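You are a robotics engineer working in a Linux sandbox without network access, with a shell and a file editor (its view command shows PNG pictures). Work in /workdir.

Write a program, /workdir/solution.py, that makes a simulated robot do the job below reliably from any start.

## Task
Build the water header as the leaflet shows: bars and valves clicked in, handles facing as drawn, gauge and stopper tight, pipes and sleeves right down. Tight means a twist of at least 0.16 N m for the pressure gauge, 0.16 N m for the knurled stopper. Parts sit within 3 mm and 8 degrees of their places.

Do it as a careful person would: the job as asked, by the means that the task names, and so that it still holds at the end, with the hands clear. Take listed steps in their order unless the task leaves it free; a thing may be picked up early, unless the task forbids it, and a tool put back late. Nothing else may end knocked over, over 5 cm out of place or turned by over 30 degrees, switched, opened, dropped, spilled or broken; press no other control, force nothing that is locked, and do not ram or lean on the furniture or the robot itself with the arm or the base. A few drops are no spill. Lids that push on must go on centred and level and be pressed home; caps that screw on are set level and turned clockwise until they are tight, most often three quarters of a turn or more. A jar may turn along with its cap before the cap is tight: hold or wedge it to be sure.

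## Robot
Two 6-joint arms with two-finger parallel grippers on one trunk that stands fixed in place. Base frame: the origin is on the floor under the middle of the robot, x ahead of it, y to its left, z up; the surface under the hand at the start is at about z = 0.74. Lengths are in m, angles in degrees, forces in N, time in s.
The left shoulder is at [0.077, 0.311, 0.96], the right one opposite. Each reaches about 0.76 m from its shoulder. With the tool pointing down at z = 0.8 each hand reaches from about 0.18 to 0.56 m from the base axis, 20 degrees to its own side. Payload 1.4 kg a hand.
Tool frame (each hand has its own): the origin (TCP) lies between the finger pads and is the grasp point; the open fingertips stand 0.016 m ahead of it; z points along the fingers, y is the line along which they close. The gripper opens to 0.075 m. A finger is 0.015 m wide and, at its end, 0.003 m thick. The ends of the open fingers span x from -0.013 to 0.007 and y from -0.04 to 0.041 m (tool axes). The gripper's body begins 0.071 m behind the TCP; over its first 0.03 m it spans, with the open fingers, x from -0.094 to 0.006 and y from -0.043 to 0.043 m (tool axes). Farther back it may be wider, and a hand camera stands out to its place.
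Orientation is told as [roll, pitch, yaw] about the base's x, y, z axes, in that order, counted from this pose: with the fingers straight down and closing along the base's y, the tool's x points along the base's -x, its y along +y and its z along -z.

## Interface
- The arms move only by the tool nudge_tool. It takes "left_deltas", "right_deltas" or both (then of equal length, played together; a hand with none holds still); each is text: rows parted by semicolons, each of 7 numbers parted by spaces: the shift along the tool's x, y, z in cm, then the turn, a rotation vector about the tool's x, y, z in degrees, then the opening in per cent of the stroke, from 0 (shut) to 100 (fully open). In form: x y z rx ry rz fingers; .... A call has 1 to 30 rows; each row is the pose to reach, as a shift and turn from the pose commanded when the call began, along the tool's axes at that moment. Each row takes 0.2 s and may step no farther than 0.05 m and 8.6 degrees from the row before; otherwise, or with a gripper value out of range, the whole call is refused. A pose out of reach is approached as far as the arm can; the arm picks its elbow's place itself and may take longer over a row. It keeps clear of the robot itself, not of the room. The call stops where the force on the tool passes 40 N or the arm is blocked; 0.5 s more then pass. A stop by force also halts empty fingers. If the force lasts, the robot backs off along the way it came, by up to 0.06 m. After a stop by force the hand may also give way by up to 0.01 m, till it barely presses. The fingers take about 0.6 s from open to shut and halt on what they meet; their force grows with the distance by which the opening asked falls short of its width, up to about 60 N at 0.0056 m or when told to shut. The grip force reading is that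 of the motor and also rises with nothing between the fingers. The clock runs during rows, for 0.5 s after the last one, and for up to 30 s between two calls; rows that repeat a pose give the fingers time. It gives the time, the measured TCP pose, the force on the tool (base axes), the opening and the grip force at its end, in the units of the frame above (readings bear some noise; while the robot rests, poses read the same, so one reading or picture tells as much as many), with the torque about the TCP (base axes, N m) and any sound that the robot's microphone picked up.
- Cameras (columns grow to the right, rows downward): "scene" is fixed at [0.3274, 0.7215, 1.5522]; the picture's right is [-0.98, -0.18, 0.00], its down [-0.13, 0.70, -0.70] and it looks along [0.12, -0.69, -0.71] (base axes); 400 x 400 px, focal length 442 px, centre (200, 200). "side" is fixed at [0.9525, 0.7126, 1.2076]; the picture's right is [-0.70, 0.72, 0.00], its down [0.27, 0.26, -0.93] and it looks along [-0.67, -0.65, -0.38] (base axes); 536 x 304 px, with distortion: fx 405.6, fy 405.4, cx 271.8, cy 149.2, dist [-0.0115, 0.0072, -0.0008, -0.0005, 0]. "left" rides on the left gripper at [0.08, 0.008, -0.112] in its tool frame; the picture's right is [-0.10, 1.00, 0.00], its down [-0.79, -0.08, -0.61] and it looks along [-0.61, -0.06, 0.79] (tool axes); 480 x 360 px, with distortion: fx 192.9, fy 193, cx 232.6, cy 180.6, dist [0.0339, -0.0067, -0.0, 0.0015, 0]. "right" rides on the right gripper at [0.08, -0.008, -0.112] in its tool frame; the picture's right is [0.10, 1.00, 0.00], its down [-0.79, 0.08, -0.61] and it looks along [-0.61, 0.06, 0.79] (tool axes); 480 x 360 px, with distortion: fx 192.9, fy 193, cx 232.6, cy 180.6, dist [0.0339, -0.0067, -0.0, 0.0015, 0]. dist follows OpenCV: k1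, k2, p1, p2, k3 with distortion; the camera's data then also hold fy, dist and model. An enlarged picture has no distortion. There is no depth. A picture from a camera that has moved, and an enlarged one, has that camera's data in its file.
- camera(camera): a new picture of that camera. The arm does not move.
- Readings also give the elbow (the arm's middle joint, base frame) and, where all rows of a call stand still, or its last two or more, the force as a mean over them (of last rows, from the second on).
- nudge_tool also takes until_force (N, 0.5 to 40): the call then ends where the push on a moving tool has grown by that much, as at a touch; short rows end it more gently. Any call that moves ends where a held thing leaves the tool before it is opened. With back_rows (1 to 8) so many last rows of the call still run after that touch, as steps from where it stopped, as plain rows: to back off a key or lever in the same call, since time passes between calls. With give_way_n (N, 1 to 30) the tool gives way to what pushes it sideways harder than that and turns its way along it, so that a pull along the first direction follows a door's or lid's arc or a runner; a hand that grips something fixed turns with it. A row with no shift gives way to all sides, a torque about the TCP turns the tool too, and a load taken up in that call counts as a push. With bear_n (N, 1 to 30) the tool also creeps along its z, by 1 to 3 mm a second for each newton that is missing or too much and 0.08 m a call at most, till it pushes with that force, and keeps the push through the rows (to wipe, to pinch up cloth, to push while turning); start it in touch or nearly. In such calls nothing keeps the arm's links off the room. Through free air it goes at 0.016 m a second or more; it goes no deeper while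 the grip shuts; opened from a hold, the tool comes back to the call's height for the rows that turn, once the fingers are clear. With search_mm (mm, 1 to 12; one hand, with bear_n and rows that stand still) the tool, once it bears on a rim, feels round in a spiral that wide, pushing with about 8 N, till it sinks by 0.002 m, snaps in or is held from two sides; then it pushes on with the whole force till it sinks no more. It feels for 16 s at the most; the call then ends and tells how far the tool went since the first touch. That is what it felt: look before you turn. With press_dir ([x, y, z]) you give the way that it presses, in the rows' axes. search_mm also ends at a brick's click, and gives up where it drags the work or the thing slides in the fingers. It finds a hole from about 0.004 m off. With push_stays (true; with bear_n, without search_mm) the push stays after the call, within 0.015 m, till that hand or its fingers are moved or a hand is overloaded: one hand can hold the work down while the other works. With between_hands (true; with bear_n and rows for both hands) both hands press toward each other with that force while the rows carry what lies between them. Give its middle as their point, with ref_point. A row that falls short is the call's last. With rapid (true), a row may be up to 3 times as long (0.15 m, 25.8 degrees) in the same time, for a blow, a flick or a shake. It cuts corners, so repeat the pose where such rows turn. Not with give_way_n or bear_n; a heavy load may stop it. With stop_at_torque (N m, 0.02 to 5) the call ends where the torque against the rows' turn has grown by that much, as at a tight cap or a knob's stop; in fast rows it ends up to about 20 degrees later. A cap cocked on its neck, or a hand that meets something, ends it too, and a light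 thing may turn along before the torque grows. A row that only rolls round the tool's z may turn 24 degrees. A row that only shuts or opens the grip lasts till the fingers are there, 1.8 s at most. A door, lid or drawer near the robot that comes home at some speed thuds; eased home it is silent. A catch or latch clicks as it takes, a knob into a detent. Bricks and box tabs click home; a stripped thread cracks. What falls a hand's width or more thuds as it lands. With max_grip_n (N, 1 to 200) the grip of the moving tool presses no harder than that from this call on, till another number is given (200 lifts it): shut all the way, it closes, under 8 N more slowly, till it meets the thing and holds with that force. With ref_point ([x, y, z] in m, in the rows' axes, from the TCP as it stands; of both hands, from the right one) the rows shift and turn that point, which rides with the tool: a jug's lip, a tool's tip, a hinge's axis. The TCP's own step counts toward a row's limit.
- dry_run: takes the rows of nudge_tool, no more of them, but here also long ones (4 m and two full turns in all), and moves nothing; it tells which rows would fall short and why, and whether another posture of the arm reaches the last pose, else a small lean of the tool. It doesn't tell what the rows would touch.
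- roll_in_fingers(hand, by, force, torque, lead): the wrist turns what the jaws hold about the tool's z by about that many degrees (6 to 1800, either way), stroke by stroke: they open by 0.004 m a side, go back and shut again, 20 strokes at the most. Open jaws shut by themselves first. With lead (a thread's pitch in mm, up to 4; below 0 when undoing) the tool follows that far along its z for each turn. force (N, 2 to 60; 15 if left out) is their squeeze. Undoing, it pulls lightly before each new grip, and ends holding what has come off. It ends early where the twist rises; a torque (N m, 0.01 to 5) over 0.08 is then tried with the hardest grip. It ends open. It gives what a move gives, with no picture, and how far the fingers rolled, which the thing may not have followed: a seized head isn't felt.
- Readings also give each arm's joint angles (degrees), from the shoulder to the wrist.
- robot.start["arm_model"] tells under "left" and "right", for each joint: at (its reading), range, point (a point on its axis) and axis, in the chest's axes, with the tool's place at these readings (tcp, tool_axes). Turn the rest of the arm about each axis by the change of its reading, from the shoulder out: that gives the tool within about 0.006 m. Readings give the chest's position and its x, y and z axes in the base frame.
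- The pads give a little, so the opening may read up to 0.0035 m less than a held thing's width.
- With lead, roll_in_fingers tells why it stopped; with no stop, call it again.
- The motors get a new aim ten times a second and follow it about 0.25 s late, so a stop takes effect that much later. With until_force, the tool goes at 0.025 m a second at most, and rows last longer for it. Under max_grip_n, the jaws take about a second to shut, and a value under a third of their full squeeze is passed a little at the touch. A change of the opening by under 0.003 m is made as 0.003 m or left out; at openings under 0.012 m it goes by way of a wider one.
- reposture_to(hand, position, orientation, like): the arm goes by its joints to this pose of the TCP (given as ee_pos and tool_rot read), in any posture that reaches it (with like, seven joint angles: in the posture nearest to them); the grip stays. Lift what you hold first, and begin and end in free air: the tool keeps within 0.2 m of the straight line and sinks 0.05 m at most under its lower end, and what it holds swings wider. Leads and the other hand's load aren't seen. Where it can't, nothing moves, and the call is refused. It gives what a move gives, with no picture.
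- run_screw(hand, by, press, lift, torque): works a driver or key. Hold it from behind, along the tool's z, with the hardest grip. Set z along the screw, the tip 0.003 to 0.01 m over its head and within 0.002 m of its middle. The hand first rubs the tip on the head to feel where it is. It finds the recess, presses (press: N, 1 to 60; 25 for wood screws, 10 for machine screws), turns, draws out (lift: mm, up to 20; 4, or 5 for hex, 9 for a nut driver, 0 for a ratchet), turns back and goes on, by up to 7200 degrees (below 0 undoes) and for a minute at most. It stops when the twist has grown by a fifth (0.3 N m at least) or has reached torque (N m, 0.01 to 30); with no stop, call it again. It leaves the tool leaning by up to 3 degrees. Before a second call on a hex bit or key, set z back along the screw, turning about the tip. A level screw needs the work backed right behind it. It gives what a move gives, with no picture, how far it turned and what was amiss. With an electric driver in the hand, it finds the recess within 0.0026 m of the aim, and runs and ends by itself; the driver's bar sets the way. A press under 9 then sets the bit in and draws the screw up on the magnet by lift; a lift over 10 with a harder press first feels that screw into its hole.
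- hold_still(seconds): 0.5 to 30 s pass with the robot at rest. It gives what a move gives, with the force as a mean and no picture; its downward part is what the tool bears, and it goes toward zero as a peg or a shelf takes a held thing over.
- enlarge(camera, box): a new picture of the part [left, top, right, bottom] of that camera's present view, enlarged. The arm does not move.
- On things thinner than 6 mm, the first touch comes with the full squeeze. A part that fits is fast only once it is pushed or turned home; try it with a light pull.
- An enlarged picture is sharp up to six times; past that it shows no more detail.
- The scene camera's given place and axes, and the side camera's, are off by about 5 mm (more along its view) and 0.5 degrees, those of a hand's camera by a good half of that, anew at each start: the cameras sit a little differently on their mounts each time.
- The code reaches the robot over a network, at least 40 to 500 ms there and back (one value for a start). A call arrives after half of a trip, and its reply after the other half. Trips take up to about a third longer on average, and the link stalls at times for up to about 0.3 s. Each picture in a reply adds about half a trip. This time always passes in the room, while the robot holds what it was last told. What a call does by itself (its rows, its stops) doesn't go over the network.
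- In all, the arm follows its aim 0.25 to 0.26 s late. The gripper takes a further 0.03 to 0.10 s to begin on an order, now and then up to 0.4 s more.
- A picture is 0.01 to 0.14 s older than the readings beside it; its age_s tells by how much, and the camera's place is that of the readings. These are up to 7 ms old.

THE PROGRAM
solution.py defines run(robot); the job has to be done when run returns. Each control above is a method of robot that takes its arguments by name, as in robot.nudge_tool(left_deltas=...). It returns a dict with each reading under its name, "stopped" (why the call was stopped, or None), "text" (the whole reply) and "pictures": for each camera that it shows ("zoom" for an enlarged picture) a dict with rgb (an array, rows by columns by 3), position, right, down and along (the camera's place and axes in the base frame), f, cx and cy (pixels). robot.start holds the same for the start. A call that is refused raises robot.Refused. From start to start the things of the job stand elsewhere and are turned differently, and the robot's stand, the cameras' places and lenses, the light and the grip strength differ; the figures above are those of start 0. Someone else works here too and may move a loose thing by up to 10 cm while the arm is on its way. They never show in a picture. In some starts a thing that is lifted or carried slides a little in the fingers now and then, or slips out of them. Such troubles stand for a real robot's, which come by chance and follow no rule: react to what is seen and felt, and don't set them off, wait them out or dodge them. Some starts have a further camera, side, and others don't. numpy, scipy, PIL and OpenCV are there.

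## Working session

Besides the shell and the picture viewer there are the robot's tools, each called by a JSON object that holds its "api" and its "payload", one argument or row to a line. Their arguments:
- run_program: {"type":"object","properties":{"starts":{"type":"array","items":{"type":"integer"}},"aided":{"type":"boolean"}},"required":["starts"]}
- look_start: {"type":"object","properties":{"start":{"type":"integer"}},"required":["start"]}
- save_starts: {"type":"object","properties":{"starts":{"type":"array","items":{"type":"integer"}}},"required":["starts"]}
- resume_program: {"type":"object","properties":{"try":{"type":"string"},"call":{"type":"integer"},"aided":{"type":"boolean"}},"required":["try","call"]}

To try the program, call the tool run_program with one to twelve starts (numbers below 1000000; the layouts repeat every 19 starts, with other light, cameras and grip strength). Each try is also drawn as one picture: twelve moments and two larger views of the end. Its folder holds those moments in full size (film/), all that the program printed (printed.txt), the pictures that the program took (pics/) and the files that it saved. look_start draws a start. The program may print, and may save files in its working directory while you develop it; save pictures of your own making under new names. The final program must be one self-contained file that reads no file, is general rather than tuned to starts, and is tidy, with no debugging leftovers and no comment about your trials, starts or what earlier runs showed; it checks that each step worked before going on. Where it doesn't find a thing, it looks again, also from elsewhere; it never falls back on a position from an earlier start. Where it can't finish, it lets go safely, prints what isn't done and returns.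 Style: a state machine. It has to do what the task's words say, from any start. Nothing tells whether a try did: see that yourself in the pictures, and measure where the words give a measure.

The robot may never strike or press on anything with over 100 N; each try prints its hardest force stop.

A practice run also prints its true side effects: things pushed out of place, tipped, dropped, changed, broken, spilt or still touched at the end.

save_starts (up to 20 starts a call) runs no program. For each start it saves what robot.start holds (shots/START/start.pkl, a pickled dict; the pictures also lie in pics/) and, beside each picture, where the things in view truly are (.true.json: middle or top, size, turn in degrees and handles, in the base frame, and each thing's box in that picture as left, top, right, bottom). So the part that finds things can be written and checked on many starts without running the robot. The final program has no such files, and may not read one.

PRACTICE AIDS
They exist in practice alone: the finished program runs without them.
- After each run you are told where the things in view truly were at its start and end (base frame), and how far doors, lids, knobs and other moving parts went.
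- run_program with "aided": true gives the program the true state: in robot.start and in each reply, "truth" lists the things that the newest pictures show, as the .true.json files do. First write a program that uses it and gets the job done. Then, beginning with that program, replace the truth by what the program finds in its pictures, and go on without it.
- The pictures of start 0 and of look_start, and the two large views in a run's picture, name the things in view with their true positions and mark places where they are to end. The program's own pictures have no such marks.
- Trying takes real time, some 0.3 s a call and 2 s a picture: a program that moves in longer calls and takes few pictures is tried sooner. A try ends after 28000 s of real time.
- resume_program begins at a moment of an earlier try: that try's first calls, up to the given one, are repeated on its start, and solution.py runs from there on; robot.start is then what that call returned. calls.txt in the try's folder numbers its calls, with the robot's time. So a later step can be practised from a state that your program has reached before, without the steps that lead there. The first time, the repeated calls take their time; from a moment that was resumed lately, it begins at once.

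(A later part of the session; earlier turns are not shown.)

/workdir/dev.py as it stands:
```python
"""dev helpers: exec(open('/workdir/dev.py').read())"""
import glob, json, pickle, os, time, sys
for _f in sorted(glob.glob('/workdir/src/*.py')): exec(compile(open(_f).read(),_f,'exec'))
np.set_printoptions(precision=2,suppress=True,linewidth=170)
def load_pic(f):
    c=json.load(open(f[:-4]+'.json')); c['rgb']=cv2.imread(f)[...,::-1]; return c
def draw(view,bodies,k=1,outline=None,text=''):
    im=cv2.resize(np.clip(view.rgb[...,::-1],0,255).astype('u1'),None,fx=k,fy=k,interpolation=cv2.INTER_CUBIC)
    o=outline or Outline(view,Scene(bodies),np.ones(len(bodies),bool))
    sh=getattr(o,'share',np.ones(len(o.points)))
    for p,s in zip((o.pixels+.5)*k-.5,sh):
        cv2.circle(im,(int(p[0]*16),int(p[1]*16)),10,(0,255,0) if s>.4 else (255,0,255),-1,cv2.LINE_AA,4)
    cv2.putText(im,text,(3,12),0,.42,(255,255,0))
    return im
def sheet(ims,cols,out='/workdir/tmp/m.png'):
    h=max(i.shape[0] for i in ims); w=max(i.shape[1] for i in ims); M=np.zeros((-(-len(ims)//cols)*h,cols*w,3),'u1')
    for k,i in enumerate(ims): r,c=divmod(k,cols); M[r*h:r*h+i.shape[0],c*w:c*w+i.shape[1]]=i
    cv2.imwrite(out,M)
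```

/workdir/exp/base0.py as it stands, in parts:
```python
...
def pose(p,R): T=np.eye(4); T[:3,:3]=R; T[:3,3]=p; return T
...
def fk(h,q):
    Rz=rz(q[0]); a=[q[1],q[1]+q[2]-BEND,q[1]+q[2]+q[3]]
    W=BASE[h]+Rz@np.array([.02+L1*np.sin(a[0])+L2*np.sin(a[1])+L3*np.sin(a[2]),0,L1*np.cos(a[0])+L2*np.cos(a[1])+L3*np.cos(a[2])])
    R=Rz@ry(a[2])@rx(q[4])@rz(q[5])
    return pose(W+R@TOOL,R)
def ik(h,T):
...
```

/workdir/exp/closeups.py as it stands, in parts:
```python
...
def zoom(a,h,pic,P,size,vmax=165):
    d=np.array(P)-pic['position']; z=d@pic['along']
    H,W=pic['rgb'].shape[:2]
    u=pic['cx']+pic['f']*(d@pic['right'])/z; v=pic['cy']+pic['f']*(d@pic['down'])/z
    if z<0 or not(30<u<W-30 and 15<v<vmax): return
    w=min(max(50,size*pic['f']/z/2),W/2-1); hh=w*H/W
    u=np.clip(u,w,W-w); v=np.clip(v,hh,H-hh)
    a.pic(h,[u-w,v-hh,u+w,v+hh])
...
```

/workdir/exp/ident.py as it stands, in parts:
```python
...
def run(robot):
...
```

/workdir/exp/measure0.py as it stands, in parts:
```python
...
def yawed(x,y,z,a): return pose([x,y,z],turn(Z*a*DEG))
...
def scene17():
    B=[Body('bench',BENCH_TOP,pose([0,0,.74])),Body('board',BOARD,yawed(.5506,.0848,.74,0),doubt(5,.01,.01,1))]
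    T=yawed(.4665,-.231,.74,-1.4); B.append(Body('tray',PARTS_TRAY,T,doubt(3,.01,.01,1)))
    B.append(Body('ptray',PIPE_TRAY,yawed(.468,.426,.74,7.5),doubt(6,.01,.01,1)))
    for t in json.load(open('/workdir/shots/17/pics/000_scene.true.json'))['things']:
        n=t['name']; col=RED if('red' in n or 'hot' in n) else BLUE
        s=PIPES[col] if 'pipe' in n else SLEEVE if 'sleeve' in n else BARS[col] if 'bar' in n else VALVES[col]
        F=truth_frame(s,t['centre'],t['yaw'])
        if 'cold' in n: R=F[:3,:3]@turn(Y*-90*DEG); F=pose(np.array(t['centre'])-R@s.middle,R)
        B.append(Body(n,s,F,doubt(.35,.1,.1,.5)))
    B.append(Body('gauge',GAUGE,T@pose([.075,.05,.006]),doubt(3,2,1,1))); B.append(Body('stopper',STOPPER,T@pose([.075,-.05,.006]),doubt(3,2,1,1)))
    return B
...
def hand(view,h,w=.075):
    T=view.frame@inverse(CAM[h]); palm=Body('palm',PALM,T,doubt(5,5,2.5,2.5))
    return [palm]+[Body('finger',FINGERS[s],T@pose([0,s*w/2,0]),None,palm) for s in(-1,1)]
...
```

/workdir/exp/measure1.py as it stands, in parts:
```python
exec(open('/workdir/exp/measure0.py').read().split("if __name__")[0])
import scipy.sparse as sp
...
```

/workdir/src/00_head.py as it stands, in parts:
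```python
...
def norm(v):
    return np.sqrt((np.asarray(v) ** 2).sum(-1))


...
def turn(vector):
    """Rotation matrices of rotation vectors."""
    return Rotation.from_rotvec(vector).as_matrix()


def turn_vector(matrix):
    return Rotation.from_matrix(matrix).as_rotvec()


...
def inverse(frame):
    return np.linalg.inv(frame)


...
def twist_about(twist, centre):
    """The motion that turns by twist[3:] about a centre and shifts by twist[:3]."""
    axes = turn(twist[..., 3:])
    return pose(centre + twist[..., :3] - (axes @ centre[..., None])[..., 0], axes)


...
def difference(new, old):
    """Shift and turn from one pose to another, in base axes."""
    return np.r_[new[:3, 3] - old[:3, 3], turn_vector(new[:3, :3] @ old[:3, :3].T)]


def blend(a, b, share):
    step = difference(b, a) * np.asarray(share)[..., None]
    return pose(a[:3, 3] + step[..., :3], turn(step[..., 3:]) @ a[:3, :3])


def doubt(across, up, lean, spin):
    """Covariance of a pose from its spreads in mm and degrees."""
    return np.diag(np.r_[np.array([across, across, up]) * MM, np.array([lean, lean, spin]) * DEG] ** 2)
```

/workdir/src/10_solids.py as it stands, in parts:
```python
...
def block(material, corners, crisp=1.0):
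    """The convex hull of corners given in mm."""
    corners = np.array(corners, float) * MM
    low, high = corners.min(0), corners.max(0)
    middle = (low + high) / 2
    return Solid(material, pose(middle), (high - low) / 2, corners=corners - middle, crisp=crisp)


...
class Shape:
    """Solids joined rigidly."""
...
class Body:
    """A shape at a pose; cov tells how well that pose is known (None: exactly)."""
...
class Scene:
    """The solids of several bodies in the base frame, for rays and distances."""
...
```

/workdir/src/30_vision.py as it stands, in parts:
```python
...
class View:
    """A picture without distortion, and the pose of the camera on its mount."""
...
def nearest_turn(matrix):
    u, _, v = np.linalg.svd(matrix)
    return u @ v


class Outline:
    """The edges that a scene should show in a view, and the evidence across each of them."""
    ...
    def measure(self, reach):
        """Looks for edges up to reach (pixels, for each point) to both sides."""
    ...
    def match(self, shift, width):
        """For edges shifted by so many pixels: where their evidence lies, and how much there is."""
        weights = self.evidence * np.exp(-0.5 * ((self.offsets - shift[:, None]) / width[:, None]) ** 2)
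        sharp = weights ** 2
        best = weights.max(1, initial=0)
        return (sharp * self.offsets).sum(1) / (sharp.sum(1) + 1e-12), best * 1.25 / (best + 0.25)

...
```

```bash
cd /workdir; cp -r runs/011_start17 data/id17; cp -r runs/011_start36 data/id36; cat runs/011_start17/notes.txt; cat runs/011_start36/notes.txt | cut -c1-110; python3 - <<'E'
import pickle,numpy as np,glob
exec(open('/workdir/exp/base0.py').read())
np.set_printoptions(precision=1,suppress=True,linewidth=170)
for s in (0,1,5,14):
    st=pickle.load(open(f'/workdir/shots/{s}/start.pkl','rb')); print(st['chest position'],st['chest axes'],st['right_joint angles'])
print([ (j['range'],j['axis']) for j in st['arm_model']['right']['joints']] if 'joints' in st['arm_model']['right'] else st['arm_model']['right'])
E
```

```text
dq [ 0.   -0.63 -3.47  4.1   0.    0.  ] runup mm [-4.92  9.98 57.85]
0 mm [-0.6  4.1 18.8] deg [ 0.47 -1.58 -0.83  0.86  0.57  0.69] bias [0. 0. 0. 0. 0. 0.]
1 mm [ 0.1 -1.3 -2.4] deg [-0.11 -0.    0.51 -0.42 -0.06 -0.18] bias [-0.47  1.58  0.83 -0.86 -0.57 -0.69]
2 mm [-0.1  1.2  2.6] deg [ 0.19  0.04 -0.63  0.55  0.4   0.36] bias [-0.36  1.58  0.31 -0.44 -0.51 -0.52]
3 mm [-1.4 -2.  -4.7] deg [-0.13 -0.18  1.26 -0.82 -0.24 -0.09] bias [-0.55  1.54  0.94 -1.   -0.91 -0.88]
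4 mm [ 1.7 -0.1  4.6] deg [-0.06 -0.19 -0.55  0.35  0.17 -0.04] bias [-0.42  1.72 -0.32 -0.18 -0.67 -0.79]
dq [ 0.   -0.86 -3.32  4.18  0.    0.  ] runup mm [ 1.89  6.42 43.22]
0 mm [ 3.1  1.6 11.2] deg [ 0.45 -1.19 -0.93  0.65  0.92  0.65] bias [0. 0. 0. 0. 0. 0.]
1 mm [-0.4  0.  -1.3] deg [-0.02 -0.03  0.35 -0.34 -0.11 -0.1 ] bias [-0.45  1.19  0.93 -0.65 -0.92 -0.65]
2 mm [-0.7 -0.1  0.6] deg [ 0.05 -0.17  0.12  0.07  0.11  0.07] bias [-0.43  1.22  0.57 -0.31 -0.82 -0.55]
3 mm [-0.6  0.   0.1] deg [-0.07  0.12 -0.18  0.32 -0.26 -0.15] bias [-0.48  1.39  0.45 -0.38 -0.92 -0.62]
4 mm [ 1.5 -0.1  0.8] deg [ 0.03  0.02 -0.25 -0.04  0.25  0.05] bias [-0.4   1.27  0.63 -0.7  -0.66 -0.48]
dq [ 0.   -0.2  -4.18  4.37  0.    0.  ] runup mm [-7.26 10.98 68.32]
0 mm [-3.3  1.1  7.3] deg [ 0.4  -1.42  1.39 -0.48  0.72  0.57] bias [0. 0. 0. 0. 0. 0.]
1 mm [ 2.6 -0.2  9.5] deg [-0.18 -0.17 -1.45  1.   -0.07  0.02] bias [-0.4   1.42 -1.39  0.48 -0.72 -0.57]
2 mm [-1.1  3.8  3.7] deg [ 0.32  0.01 -0.6   0.18  0.02 -0.01] bias [-0.23  1.59  0.07 -0.51 -0.65 -0.58]
3 mm [ 2.2 -1.7  3.4] deg [-0.28 -0.08 -0.49  0.34 -0.15  0.14] bias [-0.55  1.58  0.66 -0.7  -0.68 -0.57]
4 mm [-3.  -0.3 -6.9] deg [0.2  0.31 0.41 0.23 0.2  0.  ] bias [-0.27  1.66  1.15 -1.04 -0.53 -0.71]
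reposture 1.1999999999999886 [21.3  1.  17.8] [-0.57 -0.67 -1.93 -2.78  1.72  0.89] time_s: 306.0
left_ee_pos: [0.2526, 0.5502, 1.0504]
left_tool_rot: [0.3, -10.5, 52.7]
left_ft_force: [0.1, -0.3, -0.5]
left_torque: [0.01, 0.0, 0.03]
left_gripper_width: 0.075
left_gripper_force: 0.0

reposture 0.8999999999999773 [ 7.9 -1.7 10.5] [-0.41 -0.6  -1.12 -0.38  0.76  0.4 ] time_s: 306.9
left_ee_pos: [0.2526, 0.5502, 1.0504]
left_tool_rot: [0.3, -10.5, 52.7]
left_ft_force: [0.0, -1.0, -0.6]
left_torque: [0.06, 0.0, 0.0]
left_gripper_width: 0.075
left_gripper_force: 0.1
l
1 [ 0.14  2.1  -0.47  1.28  0.86  0.85]
-1 [-0.64 -0.67 -1.07 -0.34 -1.08 -1.19]
1 [0.26 1.29 1.1  0.42 0.94 0.78]
-1 [ 0.26 -0.23 -1.59 -0.08 -0.68 -0.46]
dq [ 0.   -0.63 -3.47  4.1   0.    0.  ] runup mm [-4.92  9.98 57.85]
0 mm [-0.1  2.5 18.2] deg [ 0.41 -1.56 -0.78  0.96  0.94  0.82] bias [0. 0. 0. 0. 0. 0.]
1 mm [0.5 0.5 0.1] deg [-0.06  0.05 -0.06 -0.13 -0.21  0.07] bias [-0.41  1.56  0.78 -0.96 -0.94 -0.82]
2 mm [1.5 0.8 0.2] deg [-0.03  0.25 -0.39 -0.08 -0.11 -0.46] bias [-0.35  1.51  0.84 -0.83 -0.73 -0.9 ]
3 mm [-1.3 -1.4 -1.5] deg [-0.08 -0.19  0.55 -0.07 -0.11  0.34] bias [-0.32  1.26  1.23 -0.75 -0.62 -0.44]
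4 mm [-1.7  1.5  1.2] deg [ 0.28  0.07 -0.49  0.66  0.2   0.07] bias [-0.24  1.45  0.68 -0.68 -0.51 -0.78]
dq [ 0.   -0.86 -3.32  4.18  0.    0.  ] runup mm [ 1.89  6.42 43.22]
0 mm [ 3.4  2.2 11.1] deg [ 0.42 -1.02 -1.15  0.77  0.73  0.82] bias [0. 0. 0. 0. 0. 0.]
1 mm [-1.7 -2.3 -1.4] deg [-0.23 -0.12  0.54 -0.11  0.03 -0.3 ] bias [-0.42  1.02  1.15 -0.77 -0.73 -0.82]
2 mm [1.1 2.  0.7] deg [ 0.27  0.03 -0.24 -0.09  0.06  0.09] bias [-0.19  1.14  0.61 -0.66 -0.75 -0.52]
3 mm [-0.4  0.   1.6] deg [-0.08 -0.1  -0.21  0.37 -0.22 -0.05] bias [-0.46  1.11  0.85 -0.58 -0.81 -0.6 ]
4 mm [-0.5  0.1 -2.3] deg [ 0.06  0.13  0.35 -0.36  0.09  0.09] bias [-0.38  1.21  1.06 -0.95 -0.59 -0.55]
dq [ 0.   -0.2  -4.18  4.37  0.    0.  ] runup mm [-7.26 10.98 68.32]
0 mm [-1.3  3.9 20.8] deg [ 0.47 -1.45 -1.03  1.04  0.72  0.68] bias [0. 0. 0. 0. 0. 0.]
1 mm [ 0.  -2.  -4.7] deg [-0.17  0.21  0.36 -0.08 -0.15  0.01] bias [-0.47  1.45  1.03 -1.04 -0.72 -0.68]
2 mm [-0.7  1.8  1.2] deg [ 0.18 -0.15  0.21 -0.35  0.08 -0.02] bias [-0.3   1.24  0.67 -0.96 -0.58 -0.7 ]
3 mm [ 1.7 -2.6  2.4] deg [-0.32 -0.3   0.09  0.09 -0.17  0.07] bias [-0.48  1.4   0.47 -0.61 -0.66 -0.68]
4 mm [-0.9  2.1  1.5] deg [ 0.2  -0.16  0.16 -0.3   0.01 -0.07] bias [-0.16  1.69  0.38 -0.7  -0.49 -0.75]
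reposture 1.1999999999999886 [21.7  0.7 18.4] [-0.68 -0.91 -1.62 -3.14  1.61  1.06] time_s: 322.4
left_ee_pos: [0.2502, 0.5528, 1.0522]
left_tool_rot: [0.0, -10.6, 52.5]
left_ft_force: [-1.0, 0.4, -0.3]
left_torque: [0.08, -0.06, 0.0]
left_gripper_width: 0.0747
left_gripper_force: 0.
reposture 0.9000000000000341 [ 7.1 -1.4 10.3] [-0.39 -0.95 -0.51 -0.83  0.69  0.7 ] time_s: 323.3
left_ee_pos: [0.2502, 0.5528, 1.0522]
left_tool_rot: [0.0, -10.6, 52.5]
left_ft_force: [0.6, 0.2, 0.1]
left_torque: [0.05, -0.02, -0.03]
left_gripper_width: 0.0747
left_gripper_force: 0.
1 [-0.16  0.56  2.2  -0.24  1.04  0.75]
-1 [-0.24 -0.33 -0.39 -1.26 -0.91 -1.01]
1 [-0.3   1.16  0.7   0.85  0.77  0.24]
-1 [ 0.01 -0.3  -0.61 -1.09 -0.9  -0.5 ]
[0.0, -0.0, 0.9599] [[1.0, -0.0004, 0.0], [0.0004, 1.0, 0.0], [0.0, 0.0, 1.0]] [-32.7, 5.7, 0.0, 99.5, 75.6, 90.6, -32.0]
[0.0002, -0.0, 0.9599] [[1.0, 0.0, 0.0], [0.0, 1.0, 0.0], [0.0, 0.0, 1.0]] [-26.4, 6.0, 0.0, 99.6, 74.8, 90.6, -25.7]
[-0.0001, -0.0, 0.96] [[1.0, -0.0004, 0.0], [0.0004, 1.0, 0.0], [0.0, 0.0, 1.0]] [-27.2, 6.7, 0.0, 98.4, 75.8, 90.1, -26.6]
[-0.0, 0.0, 0.96] [[1.0, -0.0004, 0.0], [0.0004, 1.0, 0.0], [0.0, 0.0, 1.0]] [40.4, 9.7, 0.0, 83.1, 86.9, 89.4, 39.4]
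{'at': [40.38, 9.7, 0.0, 83.1, 86.87, 89.4, 39.44], 'range': [[-148.0, 173.0], [-88.0, 118.0], [0.0, 0.0], [2.0, 175.0], [-88.0, 88.0], [2.0, 178.0], [-118.0, 118.0]], 'point': [[0.06, -0.3, -0.0409], [0.0752, -0.287, 0.0], [0.0752, -0.287, 0.0], [0.1091, -0.2582, 0.2602], [0.2978, -0.0978, 0.3082], [0.3282, -0.0719, 0.2344], [0.298, -0.0971, 0.1989]], 'axis': [[0.0, 0.0, 1.0], [-0.6478, 0.7618, 0.0], [0.0, 0.0, 0.0], [-0.6478, 0.7618, 0.0], [-0.6478, 0.7618, 0.0], [-0.7618, -0.6478, -0.0057], [-0.0025, 0.0118, -0.9999]], 'slides': [False, False, False, False, False, False, False], 'tcp': [0.2537, -0.0963, 0.068], 'tool_axes': [[-0.9999, -0.0164, 0.0023], [-0.0164, 0.9998, 0.0118], [-0.0025, 0.0118, -0.9999]]}
```

```bash
cd /workdir; python3 - <<'E'
s=open('exp/measure0.py').read()
s=s.replace("yawed(.5506,.0848,.74,0)","yawed(.5504,.0845,.74,0)").replace("yawed(.468,.426,.74,7.5)","yawed(.4678,.4263,.74,7.5)")
open('exp/measure0.py','w').write(s)
E
cat > exp/ident_fit.py <<'E'
exec(open('/workdir/exp/measure0.py').read().split("if __name__")[0])
ns={}; exec(open('/workdir/exp/base0.py').read(),ns)
for s in (17,36):
    B=scene17(); log=pickle.load(open(f'/workdir/data/id{s}/log.pkl','rb')); fs=[f for f in sorted(glob.glob(f'/workdir/data/id{s}/pics/*.png')) if '/000_' not in f]
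    rec=[]; ims=[]; views=[]; k=0; cmds=[]
    for e in log:
        if e[0]=='move': cmds.append(e[1]); continue
        f=fs[k]; k+=1
        if e[2] is not None: continue
        h=e[1]; T=ns['pose'](e[4][h+'_ee_pos'],ns['rpy'](e[4][h+'_tool_rot'])); q=ns['ik'](h,T)
        if q is None: continue
        v=View(load_pic(f)); H=hand(v,h); v.mount=H[0]; v.H=H; H[0].cov=doubt(6,6,3,3)
        covs=[b.cov for b in B]
        for b in B: b.cov=None
        F=Fit([v],B+H,B).run(4,2)
        for b,c in zip(B,covs): b.cov=c
        o=F.outlines[0]; sup=(o.share*o.length).sum()/o.length.sum()
        rec.append(dict(h=h,q=q,T=T,true=H[0].frame,cov=F.posterior,sup=sup,f=f,qc=ns['ik'](h,cmds[-1][h]),qp=ns['ik'](h,cmds[-2][h]),cam=inverse(T)@View(load_pic(f)).frame,frame=v.frame))
    print(s,np.array([r['sup'] for r in rec]))
    pickle.dump(rec,open(f'/workdir/data/id{s}/rec.pkl','wb'))
    for h in HANDS: print(h,np.mean([r['cam'] for r in rec if r['h']==h],0).round(5).tolist())
E
time python3 exp/ident_fit.py
```

```text
17 [0.77 0.77 0.8  0.79 0.78 0.81 0.81 0.82 0.8  0.78 0.77 0.79 0.9  0.81 0.81 0.79 0.73 0.78 0.79 0.84 0.78 0.77 0.82 0.82 0.82 0.84 0.83 0.77 0.77 0.79 0.86 0.8  0.82
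 0.81 0.77 0.8  0.82 0.74 0.73 0.82 0.82 0.79 0.79 0.8  0.86 0.8  0.8  0.79 0.8  0.79 0.78 0.66 0.67 0.64 0.83 0.74 0.75 0.8  0.81 0.78 0.75 0.77 0.75 0.76 0.69 0.69
 0.68 0.72 0.79 0.69 0.69 0.76 0.72 0.64 0.67 0.68 0.82 0.79 0.75 0.7  0.71 0.72 0.77 0.71 0.8  0.82 0.75 0.79 0.7  0.68 0.68 0.65 0.79 0.77 0.75]
left [[-0.09797, -0.78637, -0.60992, 0.07972], [0.99518, -0.07736, -0.06011, 0.00766], [8e-05, -0.61288, 0.79017, -0.11135], [0.0, 0.0, 0.0, 1.0]]
right [[0.09752, -0.78625, -0.61015, 0.08003], [0.99522, 0.07697, 0.05987, -0.00766], [-0.00011, -0.61308, 0.79001, -0.11045], [0.0, 0.0, 0.0, 1.0]]
36 [0.79 0.76 0.76 0.8  0.8  0.77 0.78 0.82 0.78 0.78 0.81 0.78 0.81 0.81 0.83 0.86 0.78 0.78 0.8  0.8  0.81 0.77 0.74 0.76 0.75 0.72 0.84 0.74 0.74 0.81 0.78 0.75 0.76
 0.76 0.77 0.73 0.79 0.73 0.76 0.76 0.78 0.82 0.82 0.75 0.79 0.72 0.74 0.74 0.87 0.86 0.76 0.85 0.86 0.76 0.83 0.83 0.86 0.87 0.87 0.77 0.82 0.88 0.88 0.87 0.77 0.82
 0.78 0.78 0.8  0.8  0.77 0.85 0.86 0.81 0.81 0.83 0.86 0.86 0.83 0.86 0.85 0.83 0.83 0.86 0.86 0.84 0.88 0.87 0.85 0.83 0.79 0.8  0.8  0.82 0.78 0.82 0.78 0.78]
left [[-0.09783, -0.78629, -0.61003, 0.08029], [0.99519, -0.07728, -0.05998, 0.00749], [1e-05, -0.61298, 0.79009, -0.11156], [0.0, 0.0, 0.0, 1.0]]
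right [[0.0978, -0.78614, -0.61024, 0.08025], [0.99519, 0.07684, 0.0605, -0.00833], [-0.00067, -0.61324, 0.78989, -0.1105], [0.0, 0.0, 0.0, 1.0]]
real	0m38.862s
user	1m13.821s
sys	0m0.273s
```

```bash
cd /workdir; cat > exp/ident_reg.py <<'E'
exec(open('/workdir/exp/measure0.py').read().split("if __name__")[0])
ns={}; exec(open('/workdir/exp/base0.py').read(),ns); fk,ik=ns['fk'],ns['ik']
C={h:[] for h in HANDS}
for s in range(19):
    st=pickle.load(open(f'/workdir/shots/{s}/start.pkl','rb'))
    for h in HANDS: C[h].append(inverse(ns['pose'](st[h+'_ee_pos'],ns['rpy'](st[h+'_tool_rot'])))@View(st['pictures'][h]).frame)
for h in HANDS: print(h,np.mean(C[h],0)[:3].round(5).tolist(),np.std(C[h],0)[:3,3]*1e3, turn_vector(nearest_turn(np.mean(C[h],0)[:3,:3])).round(5).tolist())
C={h:pose(np.mean(C[h],0)[:3,3],nearest_turn(np.mean(C[h],0)[:3,:3])) for h in HANDS}
def jac(h,q): T=fk(h,q); return np.array([difference(fk(h,q+1e-5*e),T)/1e-5 for e in np.eye(6)]).T
for s in (17,36):
  rec=pickle.load(open(f'/workdir/data/id{s}/rec.pkl','rb'))
  for h in HANDS:
    R=[r for r in rec if r['h']==h]; E=[];Q=[];L=[];J=[];TT=[];S=[]
    for r in R:
        T=View(load_pic(r['f'])).frame@inverse(C[h]); q=ik(h,T)
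        if q is None or r['qp'] is None: continue
        true=r['frame']@inverse(C[h]); E.append(difference(true,T)); Q.append(q); L.append(np.sign(q-r['qp'])); J.append(jac(h,q)); TT.append(T); S.append(difference(T,r['T']))
    E,Q,L,J,TT,S=map(np.array,(E,Q,L,J,TT,S)); U=np.r_[[MM]*3,[DEG]*3]
    print(s,h,'raw rms',np.sqrt((E**2).mean(0))/U,'settle',np.sqrt((S**2).mean(0))/U)
    def tau(q,T,Jq):
        a=[q[1],q[1]+q[2]-ns['BEND'],q[1]+q[2]+q[3]]
        com=T[:3,:3]@[-.04,0,-.11]; g=np.r_[0,0,-1,np.cross(com,[0,0,-1])]; t=Jq.T@g*1.0
        t[3]+=.35*.06*np.sin(a[2]); t[2]+=.35*(.06*np.sin(a[2])+.252*np.sin(a[1]))+.7*.15*np.sin(a[1]); t[1]+=.35*(.06*np.sin(a[2])+.252*np.sin(a[1])+.264*np.sin(a[0]))+.7*(.15*np.sin(a[1])+.264*np.sin(a[0]))+1.0*.13*np.sin(a[0])
        return t*9.81
    TAU=np.array([tau(*x) for x in zip(Q,TT,J)])
    def mount(T): A=np.zeros((6,6)); A[:3,:3]=T[:3,:3]; A[3:,3:]=T[:3,:3]; return A
    blocks={'off':J,'mount':np.array([mount(T) for T in TT]),'sag':J*TAU[:,None],'sgn':J*np.tanh(TAU/.05)[:,None],'dir':J*L[:,None],'scale':J*(Q-Q.mean(0))[:,None]}
    W=1/np.r_[[1*MM]*3,[.3*DEG]*3]
    for use in (['off','mount'],['off','mount','sag'],['off','mount','sag','sgn'],['off','mount','sag','dir'],['off','mount','sag','sgn','dir'],['off','mount','sag','sgn','dir','scale']):
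        A=np.concatenate([blocks[u] for u in use],2); n=A.shape[2]
        pri=np.concatenate([{'mount':np.r_[[3*MM]*3,[.5*DEG]*3],'off':[2*DEG]*6}.get(u,[1*DEG]*6) for u in use])
        Aw=(A*W[:,None]).reshape(-1,n); y=(E*W).ravel(); x=np.linalg.solve(Aw.T@Aw+np.diag(1/pri**2),Aw.T@y); res=E-A@x
        print('  ',use,np.sqrt((res**2).mean(0))/U)
        if len(use)==5:
            for i,u in enumerate(use): print('       ',u,x[6*i:6*i+6]/(U if u=='mount' else DEG))
            print('        joint res',np.sqrt((np.linalg.solve(J,res[...,None])[...,0]**2).mean(0))/DEG)
E
python3 exp/ident_reg.py
```

```text
left [[-0.09769, -0.78692, -0.60927, 0.07989], [0.99522, -0.07715, -0.05993, 0.00784], [0.00016, -0.61221, 0.79069, -0.11146]] [0.46 0.38 0.15] [-0.49637, -0.54774, 1.60173]
right [[0.09739, -0.78699, -0.60922, 0.07999], [0.99525, 0.07691, 0.05975, -0.00775], [-0.00016, -0.61215, 0.79074, -0.11056]] [0.48 0.43 0.25] [-0.53366, -0.48375, 1.41556]
17 left raw rms [2.16 3.64 3.41 2.64 1.31 1.47] settle [0.9  0.58 0.46 0.13 0.21 0.19]
   ['off', 'mount'] [1.69 2.1  1.64 0.32 0.19 0.2 ]
   ['off', 'mount', 'sag'] [1.48 2.09 1.35 0.29 0.25 0.21]
   ['off', 'mount', 'sag', 'sgn'] [1.45 2.07 1.35 0.3  0.24 0.22]
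   ['off', 'mount', 'sag', 'dir'] [1.31 1.65 1.25 0.29 0.22 0.21]
   ['off', 'mount', 'sag', 'sgn', 'dir'] [1.27 1.6  1.25 0.3  0.21 0.22]
        off [-0.64  0.74 -2.2   1.66 -1.7   1.54]
        mount [ 0.35  0.42  1.58 -0.36  0.1   0.09]
        sag [ 0.   -0.03  0.39 -0.1   0.45 -0.02]
        sgn [ 0.    0.18 -0.55  0.02 -0.23 -0.28]
        dir [-0.2  -0.02  0.07 -0.05 -0.05 -0.02]
        joint res [0.23 0.39 0.7  0.54 0.28 0.37]
   ['off', 'mount', 'sag', 'sgn', 'dir', 'scale'] [0.91 0.95 1.   0.29 0.2  0.29]
17 right raw rms [1.63 4.88 2.31 1.   1.11 0.76] settle [0.68 0.64 0.44 0.17 0.18 0.2 ]
   ['off', 'mount'] [1.08 1.58 1.24 0.25 0.21 0.22]
   ['off', 'mount', 'sag'] [0.91 1.56 1.17 0.24 0.17 0.21]
   ['off', 'mount', 'sag', 'sgn'] [0.93 1.55 1.18 0.24 0.17 0.21]
   ['off', 'mount', 'sag', 'dir'] [0.88 1.28 1.01 0.25 0.16 0.18]
   ['off', 'mount', 'sag', 'sgn', 'dir'] [0.89 1.26 1.02 0.24 0.15 0.17]
        off [-0.22  0.35 -1.38  1.01 -0.08 -1.  ]
        mount [-0.63 -1.76  0.01 -0.06  0.23 -0.02]
        sag [-0.    0.01  0.23  0.48 -0.69  0.  ]
        sgn [-0.    0.09 -0.35  0.13  0.12 -0.07]
        dir [-0.11 -0.09 -0.03 -0.01 -0.17 -0.09]
        joint res [0.23 0.36 0.7  0.54 0.27 0.26]
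   ['off', 'mount', 'sag', 'sgn', 'dir', 'scale'] [0.93 1.21 0.97 0.24 0.15 0.18]
36 left raw rms [5.35 4.67 4.23 2.3  1.03 1.65] settle [0.67 0.53 0.43 0.13 0.17 0.29]
   ['off', 'mount'] [1.66 2.15 1.67 0.3  0.24 0.22]
   ['off', 'mount', 'sag'] [1.48 2.   1.25 0.29 0.29 0.23]
   ['off', 'mount', 'sag', 'sgn'] [1.48 1.99 1.25 0.29 0.29 0.22]
   ['off', 'mount', 'sag', 'dir'] [1.17 1.52 1.09 0.28 0.26 0.22]
   ['off', 'mount', 'sag', 'sgn', 'dir'] [1.16 1.52 1.09 0.27 0.24 0.21]
        off [-0.63  1.24 -3.51  1.68 -1.81  1.39]
        mount [-5.82  1.06  3.26  0.03 -0.18  0.06]
        sag [ 0.   -0.03  0.62 -0.16 -1.64 -0.02]
        sgn [ 0.    0.31 -0.88  0.08  0.15 -0.32]
        dir [-0.22 -0.06  0.02 -0.08 -0.17 -0.13]
        joint res [0.21 0.6  1.12 0.76 0.25 0.36]
   ['off', 'mount', 'sag', 'sgn', 'dir', 'scale'] [0.77 0.96 1.11 0.26 0.23 0.25]
36 right raw rms [5.77 4.7  2.38 1.12 0.95 0.69] settle [0.6  0.77 0.36 0.17 0.19 0.23]
   ['off', 'mount'] [0.81 1.29 0.89 0.21 0.18 0.23]
   ['off', 'mount', 'sag'] [0.82 1.26 0.77 0.17 0.15 0.22]
   ['off', 'mount', 'sag', 'sgn'] [0.81 1.22 0.77 0.17 0.15 0.21]
   ['off', 'mount', 'sag', 'dir'] [0.56 0.98 0.66 0.15 0.14 0.15]
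   ['off', 'mount', 'sag', 'sgn', 'dir'] [0.56 0.96 0.66 0.15 0.13 0.15]
        off [-0.14  0.24 -1.02  1.23 -0.05 -0.94]
        mount [ 3.37 -0.03 -4.27  0.23 -0.05 -0.06]
        sag [-0.    0.02  0.14  0.42  0.01  0.  ]
        sgn [-0.    0.06 -0.25 -0.04  0.13  0.09]
        dir [-0.11 -0.05  0.01 -0.02 -0.13 -0.14]
        joint res [0.15 0.26 0.51 0.41 0.12 0.2 ]
   ['off', 'mount', 'sag', 'sgn', 'dir', 'scale'] [0.56 0.9  0.61 0.15 0.13 0.16]
```

```bash
cd /workdir; cat > exp/ident_reg2.py <<'E'
exec(open('/workdir/exp/ident_reg.py').read().split("for s in (17,36)")[0])
U=np.r_[[MM]*3,[DEG]*3]
def mount(T): A=np.zeros((6,6)); A[:3,:3]=T[:3,:3]; A[3:,3:]=T[:3,:3]; return A
for s in (17,36):
  rec=pickle.load(open(f'/workdir/data/id{s}/rec.pkl','rb')); log=pickle.load(open(f'/workdir/data/id{s}/log.pkl','rb'))
  P=[e for e in log if e[0]=='pic' and e[2] is None]
  for r in rec: r['last']=[e[4] for e in P if np.allclose(e[4][r['h']+'_ee_pos'],r['T'][:3,3]) and e[1]==r['h']][0]
  for h in HANDS:
    R=[r for r in rec if r['h']==h and r['qp'] is not None]
    for r in R:
        j=np.array(r['last'][h+'_joint angles']); r['j']=j
        r['Tc']=View(load_pic(r['f'])).frame@inverse(C[h])
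        q=np.r_[j[[0,1,3,4]],(j[5]-90),j[6]]*DEG
        r['qj']=q
    Q=np.array([r['q'] for r in R]); QJ=np.array([r['qj'] for r in R])
    sg=np.sign([np.corrcoef(Q[:,i],QJ[:,i])[0,1] for i in range(6)])
    print(s,h,sg,'ik-joint mean',(Q-QJ*sg).mean(0)/DEG,'sd',(Q-QJ*sg).std(0)/DEG)
    for r in R: r['Tj']=fk(h,r['qj']*sg); r['Tm']=blend(r['T'],r['Tc'],.5); r['Ta']=blend(r['Tm'],r['Tj'],1/3)
    for a,b in(('T','Tj'),('Tc','Tj'),('T','Tc')): print('   ',a,b,np.std([difference(r[a],r[b]) for r in R],0)/U)
    for src in('T','Tc','Tj','Ta'):
        E=np.array([difference(r['frame']@inverse(C[h]),r[src]) for r in R]); J=np.array([jac(h,r['q']) for r in R]); L=np.array([np.sign(r['q']-r['qp']) for r in R])
        A=np.concatenate([J,np.array([mount(r['T']) for r in R]),J*L[:,None],J*(Q-Q.mean(0))[:,None]],2); n=A.shape[2]; W=1/np.r_[[1*MM]*3,[.3*DEG]*3]
        pri=np.r_[[2*DEG]*6,[3*MM]*3,[.5*DEG]*3,[1*DEG]*12]
        Aw=(A*W[:,None]).reshape(-1,n); x=np.linalg.solve(Aw.T@Aw+np.diag(1/pri**2),Aw.T@(E*W).ravel()); res=E-A@x
        print('  ',src,np.sqrt((res**2).mean(0))/U,'dir',x[12:18]/DEG,'scale',x[18:]/DEG)
E
python3 exp/ident_reg2.py | tail -n +3
```

```text
17 left [-1.  1.  1.  1. -1. -1.] ik-joint mean [ 0.   -0.01  0.01 -0.   -0.   -0.  ] sd [0.04 0.06 0.09 0.06 0.04 0.05]
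    T Tj [0.2  0.24 0.27 0.04 0.05 0.05]
    Tc Tj [0.66 0.46 0.41 0.13 0.18 0.2 ]
    T Tc [0.7  0.51 0.4  0.13 0.18 0.19]
   T [1.04 0.88 1.31 0.35 0.27 0.32] dir [-0.14  0.02  0.01  0.09  0.02  0.12] scale [-0.54 -0.13  0.37  0.17  0.14 -0.07]
   Tc [0.92 0.98 1.22 0.3  0.22 0.31] dir [-0.12 -0.02  0.02 -0.01 -0.06 -0.01] scale [-0.48  0.09  0.44  0.05 -0.   -0.1 ]
   Tj [1.01 0.94 1.36 0.35 0.28 0.32] dir [-0.14  0.01  0.01  0.08  0.01  0.13] scale [-0.54 -0.08  0.37  0.13  0.14 -0.07]
   Ta [0.97 0.92 1.28 0.33 0.25 0.31] dir [-0.14  0.    0.01  0.05 -0.01  0.08] scale [-0.52 -0.04  0.39  0.12  0.09 -0.08]
17 right [1. 1. 1. 1. 1. 1.] ik-joint mean [-0.01  0.01  0.01  0.01 -0.01  0.01] sd [0.03 0.04 0.07 0.06 0.04 0.05]
    T Tj [0.23 0.18 0.27 0.04 0.05 0.05]
    Tc Tj [0.63 0.6  0.49 0.17 0.16 0.2 ]
    T Tc [0.65 0.57 0.43 0.17 0.16 0.2 ]
   T [1.11 1.23 1.1  0.31 0.22 0.22] dir [-0.11 -0.05 -0.    0.1  -0.09  0.07] scale [-0.2  -0.18 -0.18 -0.38  0.1  -0.03]
   Tc [0.98 1.22 1.05 0.26 0.18 0.19] dir [-0.1  -0.06 -0.02 -0.02 -0.16 -0.08] scale [-0.1   0.   -0.06 -0.51 -0.03 -0.04]
   Tj [1.13 1.25 1.15 0.32 0.21 0.23] dir [-0.1  -0.04 -0.01  0.1  -0.09  0.06] scale [-0.2  -0.19 -0.14 -0.4   0.09 -0.01]
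   Ta [1.05 1.22 1.08 0.29 0.2  0.21] dir [-0.1  -0.05 -0.01  0.06 -0.11  0.01] scale [-0.17 -0.12 -0.13 -0.43  0.05 -0.03]
36 left [-1.  1.  1.  1. -1. -1.] ik-joint mean [-0.01  0.01 -0.   -0.    0.   -0.  ] sd [0.04 0.06 0.08 0.07 0.04 0.04]
    T Tj [0.24 0.24 0.29 0.04 0.06 0.05]
    Tc Tj [0.56 0.43 0.39 0.13 0.14 0.29]
    T Tc [0.51 0.41 0.4  0.13 0.14 0.29]
   T [0.93 1.01 1.35 0.33 0.29 0.28] dir [-0.15 -0.08 -0.05  0.03 -0.04  0.12] scale [-0.53 -0.21  0.21 -0.11  0.53 -0.15]
   Tc [0.81 1.01 1.28 0.3  0.27 0.28] dir [-0.13 -0.07 -0.03 -0.03 -0.13 -0.1 ] scale [-0.57 -0.1   0.31 -0.21  0.29 -0.18]
   Tj [0.93 0.98 1.34 0.32 0.29 0.28] dir [-0.14 -0.07 -0.03  0.04 -0.04  0.13] scale [-0.55 -0.22  0.23 -0.11  0.46 -0.14]
   Ta [0.87 0.99 1.31 0.32 0.28 0.27] dir [-0.14 -0.07 -0.04  0.01 -0.07  0.05] scale [-0.55 -0.18  0.25 -0.14  0.43 -0.16]
36 right [1. 1. 1. 1. 1. 1.] ik-joint mean [-0.01 -0.01 -0.    0.02 -0.01 -0.01] sd [0.04 0.05 0.09 0.08 0.05 0.05]
    T Tj [0.23 0.26 0.3  0.05 0.05 0.05]
    Tc Tj [0.69 0.54 0.47 0.18 0.19 0.24]
    T Tc [0.59 0.46 0.36 0.17 0.17 0.23]
   T [0.67 0.88 0.94 0.2  0.18 0.19] dir [-0.11 -0.06 -0.02  0.06 -0.05  0.05] scale [-0.14 -0.21 -0.3  -0.42 -0.08 -0.05]
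   Tc [0.59 0.91 0.74 0.16 0.16 0.16] dir [-0.1  -0.06  0.   -0.03 -0.15 -0.13] scale [-0.13  0.01 -0.11 -0.43 -0.24 -0.08]
   Tj [0.73 0.9  0.98 0.21 0.19 0.19] dir [-0.11 -0.07 -0.02  0.08 -0.04  0.06] scale [-0.15 -0.2  -0.32 -0.49 -0.1  -0.05]
   Ta [0.62 0.88 0.87 0.18 0.16 0.17] dir [-0.11 -0.06 -0.01  0.04 -0.08 -0.01] scale [-0.14 -0.13 -0.24 -0.45 -0.14 -0.06]
```

```bash
cd /workdir; cat > exp/fingers.py <<'E'
exec(open('/workdir/exp/measure0.py').read().split("if __name__")[0])
CAM={'left':pose([.08,.0078,-.1115],turn([-0.49637,-0.54774,1.60173])),'right':pose([.08,-.0078,-.1106],turn([-0.53366,-0.48375,1.41556]))}
ims=[]
for s in(17,36):
    fs=sorted(glob.glob(f'/workdir/data/id{s}/pics/*zoom.png'))
    for k,f in enumerate(fs):
        v=View(load_pic(f)); h=HANDS[k//3]; H=hand(v,h,(.075,.0378,.015)[k%3])
        v.rgb=255*(v.rgb/255)**.6
        ims.append(draw(v,H,1.3,text=f[-20:]))
sheet(ims[:3]+ims[9:],3)
E
python3 exp/fingers.py
```

```text
(no output)
```

View /workdir/tmp/m.png

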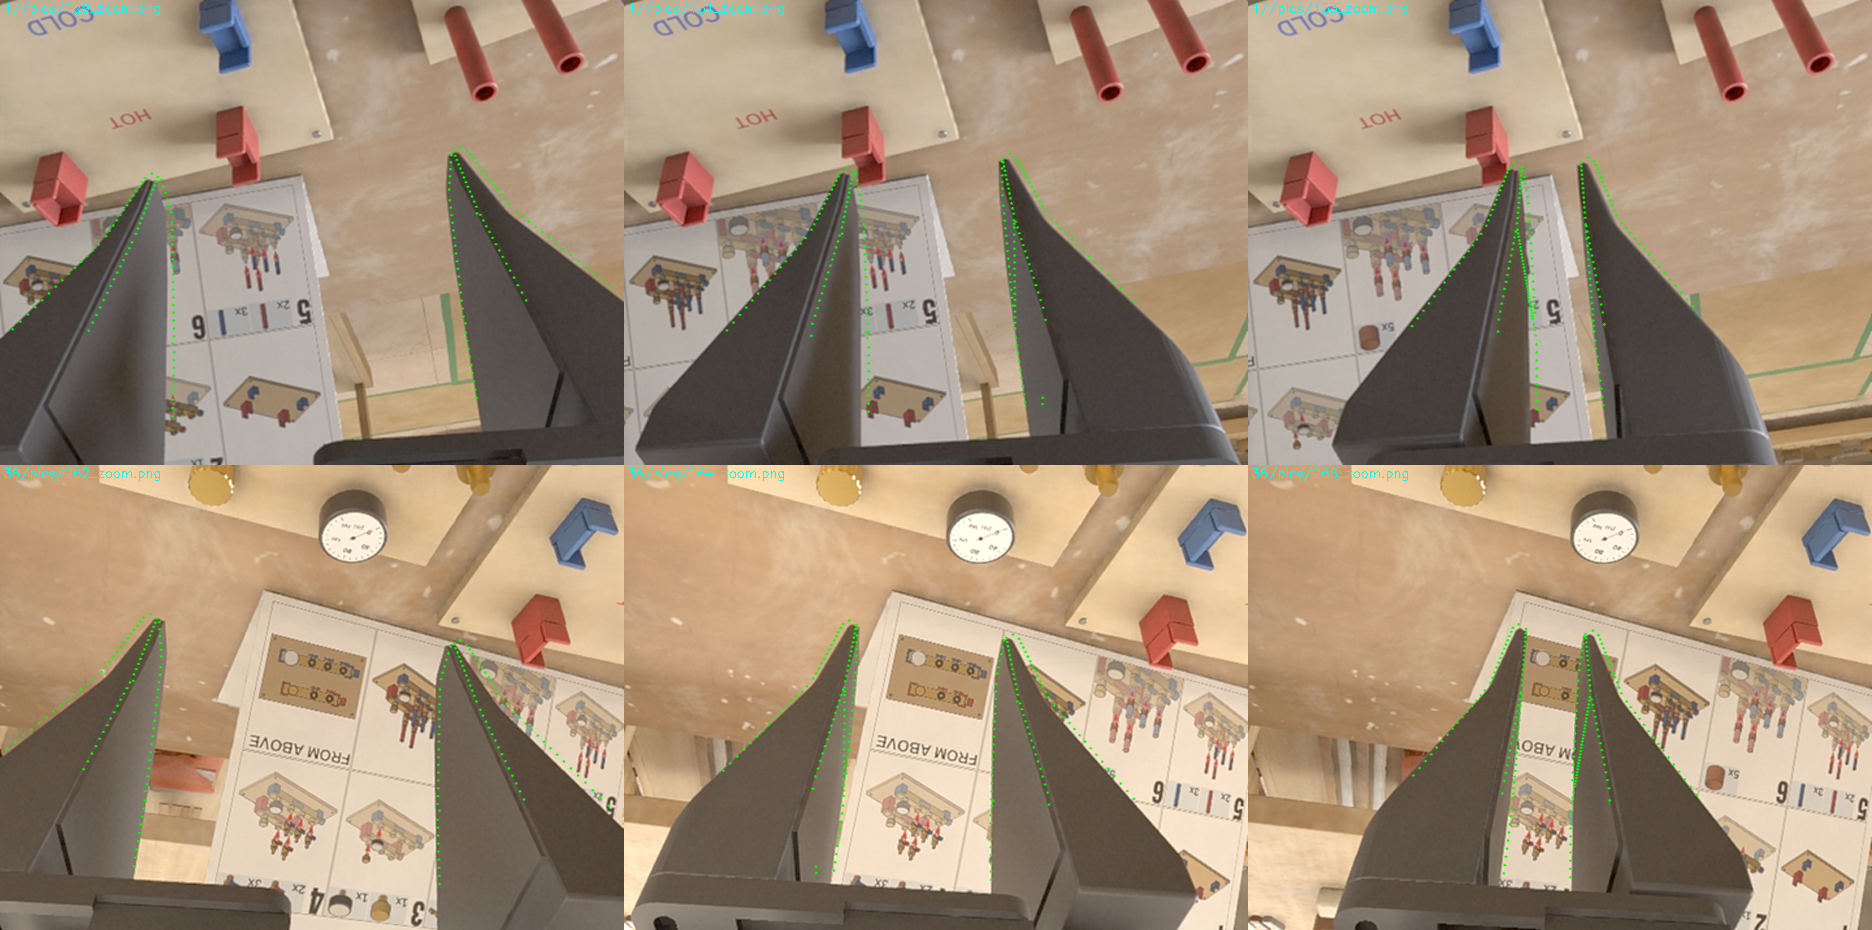

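```bash
cd /workdir; cat > exp/fingers2.py <<'E'
exec(open('/workdir/exp/measure0.py').read().split("if __name__")[0])
CAM={'left':pose([.08,.0078,-.1115],turn([-0.49637,-0.54774,1.60173])),'right':pose([.08,-.0078,-.1106],turn([-0.53366,-0.48375,1.41556]))}
# level: z, front, back, inner, outer
L=np.array([[15.5,6,-7,0,2.3],[-11,6.5,-30.5,0,6.5],[-41,6.5,-57,0.5,18.]])
def build(L): return {s:Shape([block(DARK,[(x,s*y,z) for z,f,b,i,o in L[k:k+2] for x in(f,b) for y in(i,o)]) for k in(0,1)]) for s in(-1,1)}
sets=[]
for s in(17,36):
    fs=sorted(glob.glob(f'/workdir/data/id{s}/pics/*zoom.png')); log=pickle.load(open(f'/workdir/data/id{s}/log.pkl','rb')); Pz=[e for e in log if e[0]=='pic' and e[2] is not None]
    for j,h in enumerate(HANDS): sets.append((h,[(View(load_pic(fs[3*j+k])),Pz[3*j+k][4][h+'_gripper_width']) for k in range(3)]))
for s in list(range(21))+[38]:
    st=pickle.load(open(f'/workdir/shots/{s}/start.pkl','rb'))
    for h in HANDS: sets.append((h,[(View(st['pictures'][h]),st[h+'_gripper_width'])]))
M=[np.zeros(6) for _ in sets]; L0=L.copy(); U=np.r_[[MM]*3,[DEG]*3]
for it in range(9):
    F=build(L); rows=[]; ims=[]
    for n,(h,vs) in enumerate(sets):
        for v,w in vs:
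            v.frame=twist_about(M[n],CAM[h][:3,3])@CAM[h]
            B=[Body('f',F[s],pose([0,s*w/2,0])) for s in(-1,1)]+[Body('p',PALM,pose())]
            o=Outline(v,Scene(B),np.array([1,1,0],bool)); wd=max(1.5,6-1.2*it)
            o.measure(o.scale*MM*(5 if it<3 else 0)); off,sh=o.match(np.zeros(len(o.points)),wd*o.step); o.share=sh
            if n<4: ims.append(draw(v,None,1,o))
            for k in np.nonzero((sh>.2)&~o.plain)[0]:
                s=(-1,1)[o.owner[k]]; p=(o.points[k]-[0,s*w/2,0])/MM*[1,s,1]; lv=o.solid[k]%2
                cs=[(l,a,b) for l in(lv,lv+1) for a in(1,2) for b in(3,4)]; P=np.array([[L[l,a],L[l,b],L[l,0]] for l,a,b in cs])
                best=min(((norm(p-P[i])+norm(p-P[j])-norm(P[i]-P[j]),i,j) for i in range(8) for j in range(i)))
                _,i,j=best; t=norm(p-P[i])/norm(P[i]-P[j]); g=np.zeros(L.shape); pl=o.pull[k]*[1,s,1]*MM
                for c,wt in((i,1-t),(j,t)): l,a,b=cs[c]; g[l,a]+=wt*pl[0]; g[l,b]+=wt*pl[1]; g[l,0]+=wt*pl[2]
                rows.append((n,-np.r_[o.pull[k],np.cross(o.points[k]-v.eye,o.pull[k])],g.ravel(),off[k],sh[k]*o.length[k]/(8*MM)/(.35**2+(.1*MM*o.scale[k])**2)))
    N=6*len(sets); A=np.zeros((len(rows),N+L.size))
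    for r,(n,a,g,_,_) in enumerate(rows): A[r,6*n:6*n+6]=a; A[r,N:]=g
    y=np.array([r[3] for r in rows]); w=np.array([r[4] for r in rows])
    sl=np.array([[1,1,2,.05,1],[3,1,2,.3,2],[.01,1,3,2,2]]).ravel()*(1 if it>1 else 1e-3)
    P=1/np.r_[np.tile(np.r_[[2.5*MM]*3,[.3*DEG]*3],len(sets)),sl]**2
    x=np.linalg.solve(A.T*w@A+np.diag(P),A.T@(w*y)-P*np.r_[np.concatenate(M),(L-L0).ravel()])
    M=[m+x[6*n:6*n+6] for n,m in enumerate(M)]; L=L+x[N:].reshape(L.shape)
    print(it,np.sqrt(np.average(y**2,weights=w)),len(rows))
print(L); M=np.array(M)/U; print(M[:4]); 
for j in(0,1): print(M[4+j::2].mean(0),M[4+j::2].std(0))
print(M[4+34:4+36]); sheet(ims,4)
E
python3 exp/fingers2.py
```

```text
0 2.789272321079203 7627
1 1.684850575347788 7272
2 1.1929112130064927 7174
3 0.5638569968212336 6782
4 0.35795087596708475 6622
5 0.3106173776477837 6577
6 0.3034429803625465 6512
7 0.3051877395298155 6605
8 0.29491950146732815 6544
[[ 13.69   5.44  -6.47   0.     2.83]
 [-10.03   4.66 -25.8    0.27   7.37]
 [-41.     6.27 -57.43   3.33  18.41]]
[[ 0.37  1.1  -1.09 -0.12 -0.11  0.16]
 [-0.36 -1.53 -1.9   0.12 -0.    0.1 ]
 [-4.72  1.82  2.74  0.1  -0.38 -0.07]
 [ 3.83  0.15 -7.24  0.23 -0.18 -0.05]]
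[-0.39  0.2  -1.32  0.01 -0.08 -0.02] [1.87 1.9  3.32 0.09 0.11 0.12]
[ 0.82 -0.15 -2.95  0.02 -0.08  0.02] [2.8  1.06 3.12 0.11 0.1  0.1 ]
[[ 0.58  1.02 -1.24 -0.04 -0.15  0.08]
 [-0.05 -1.51 -1.39  0.1  -0.17  0.12]]
```

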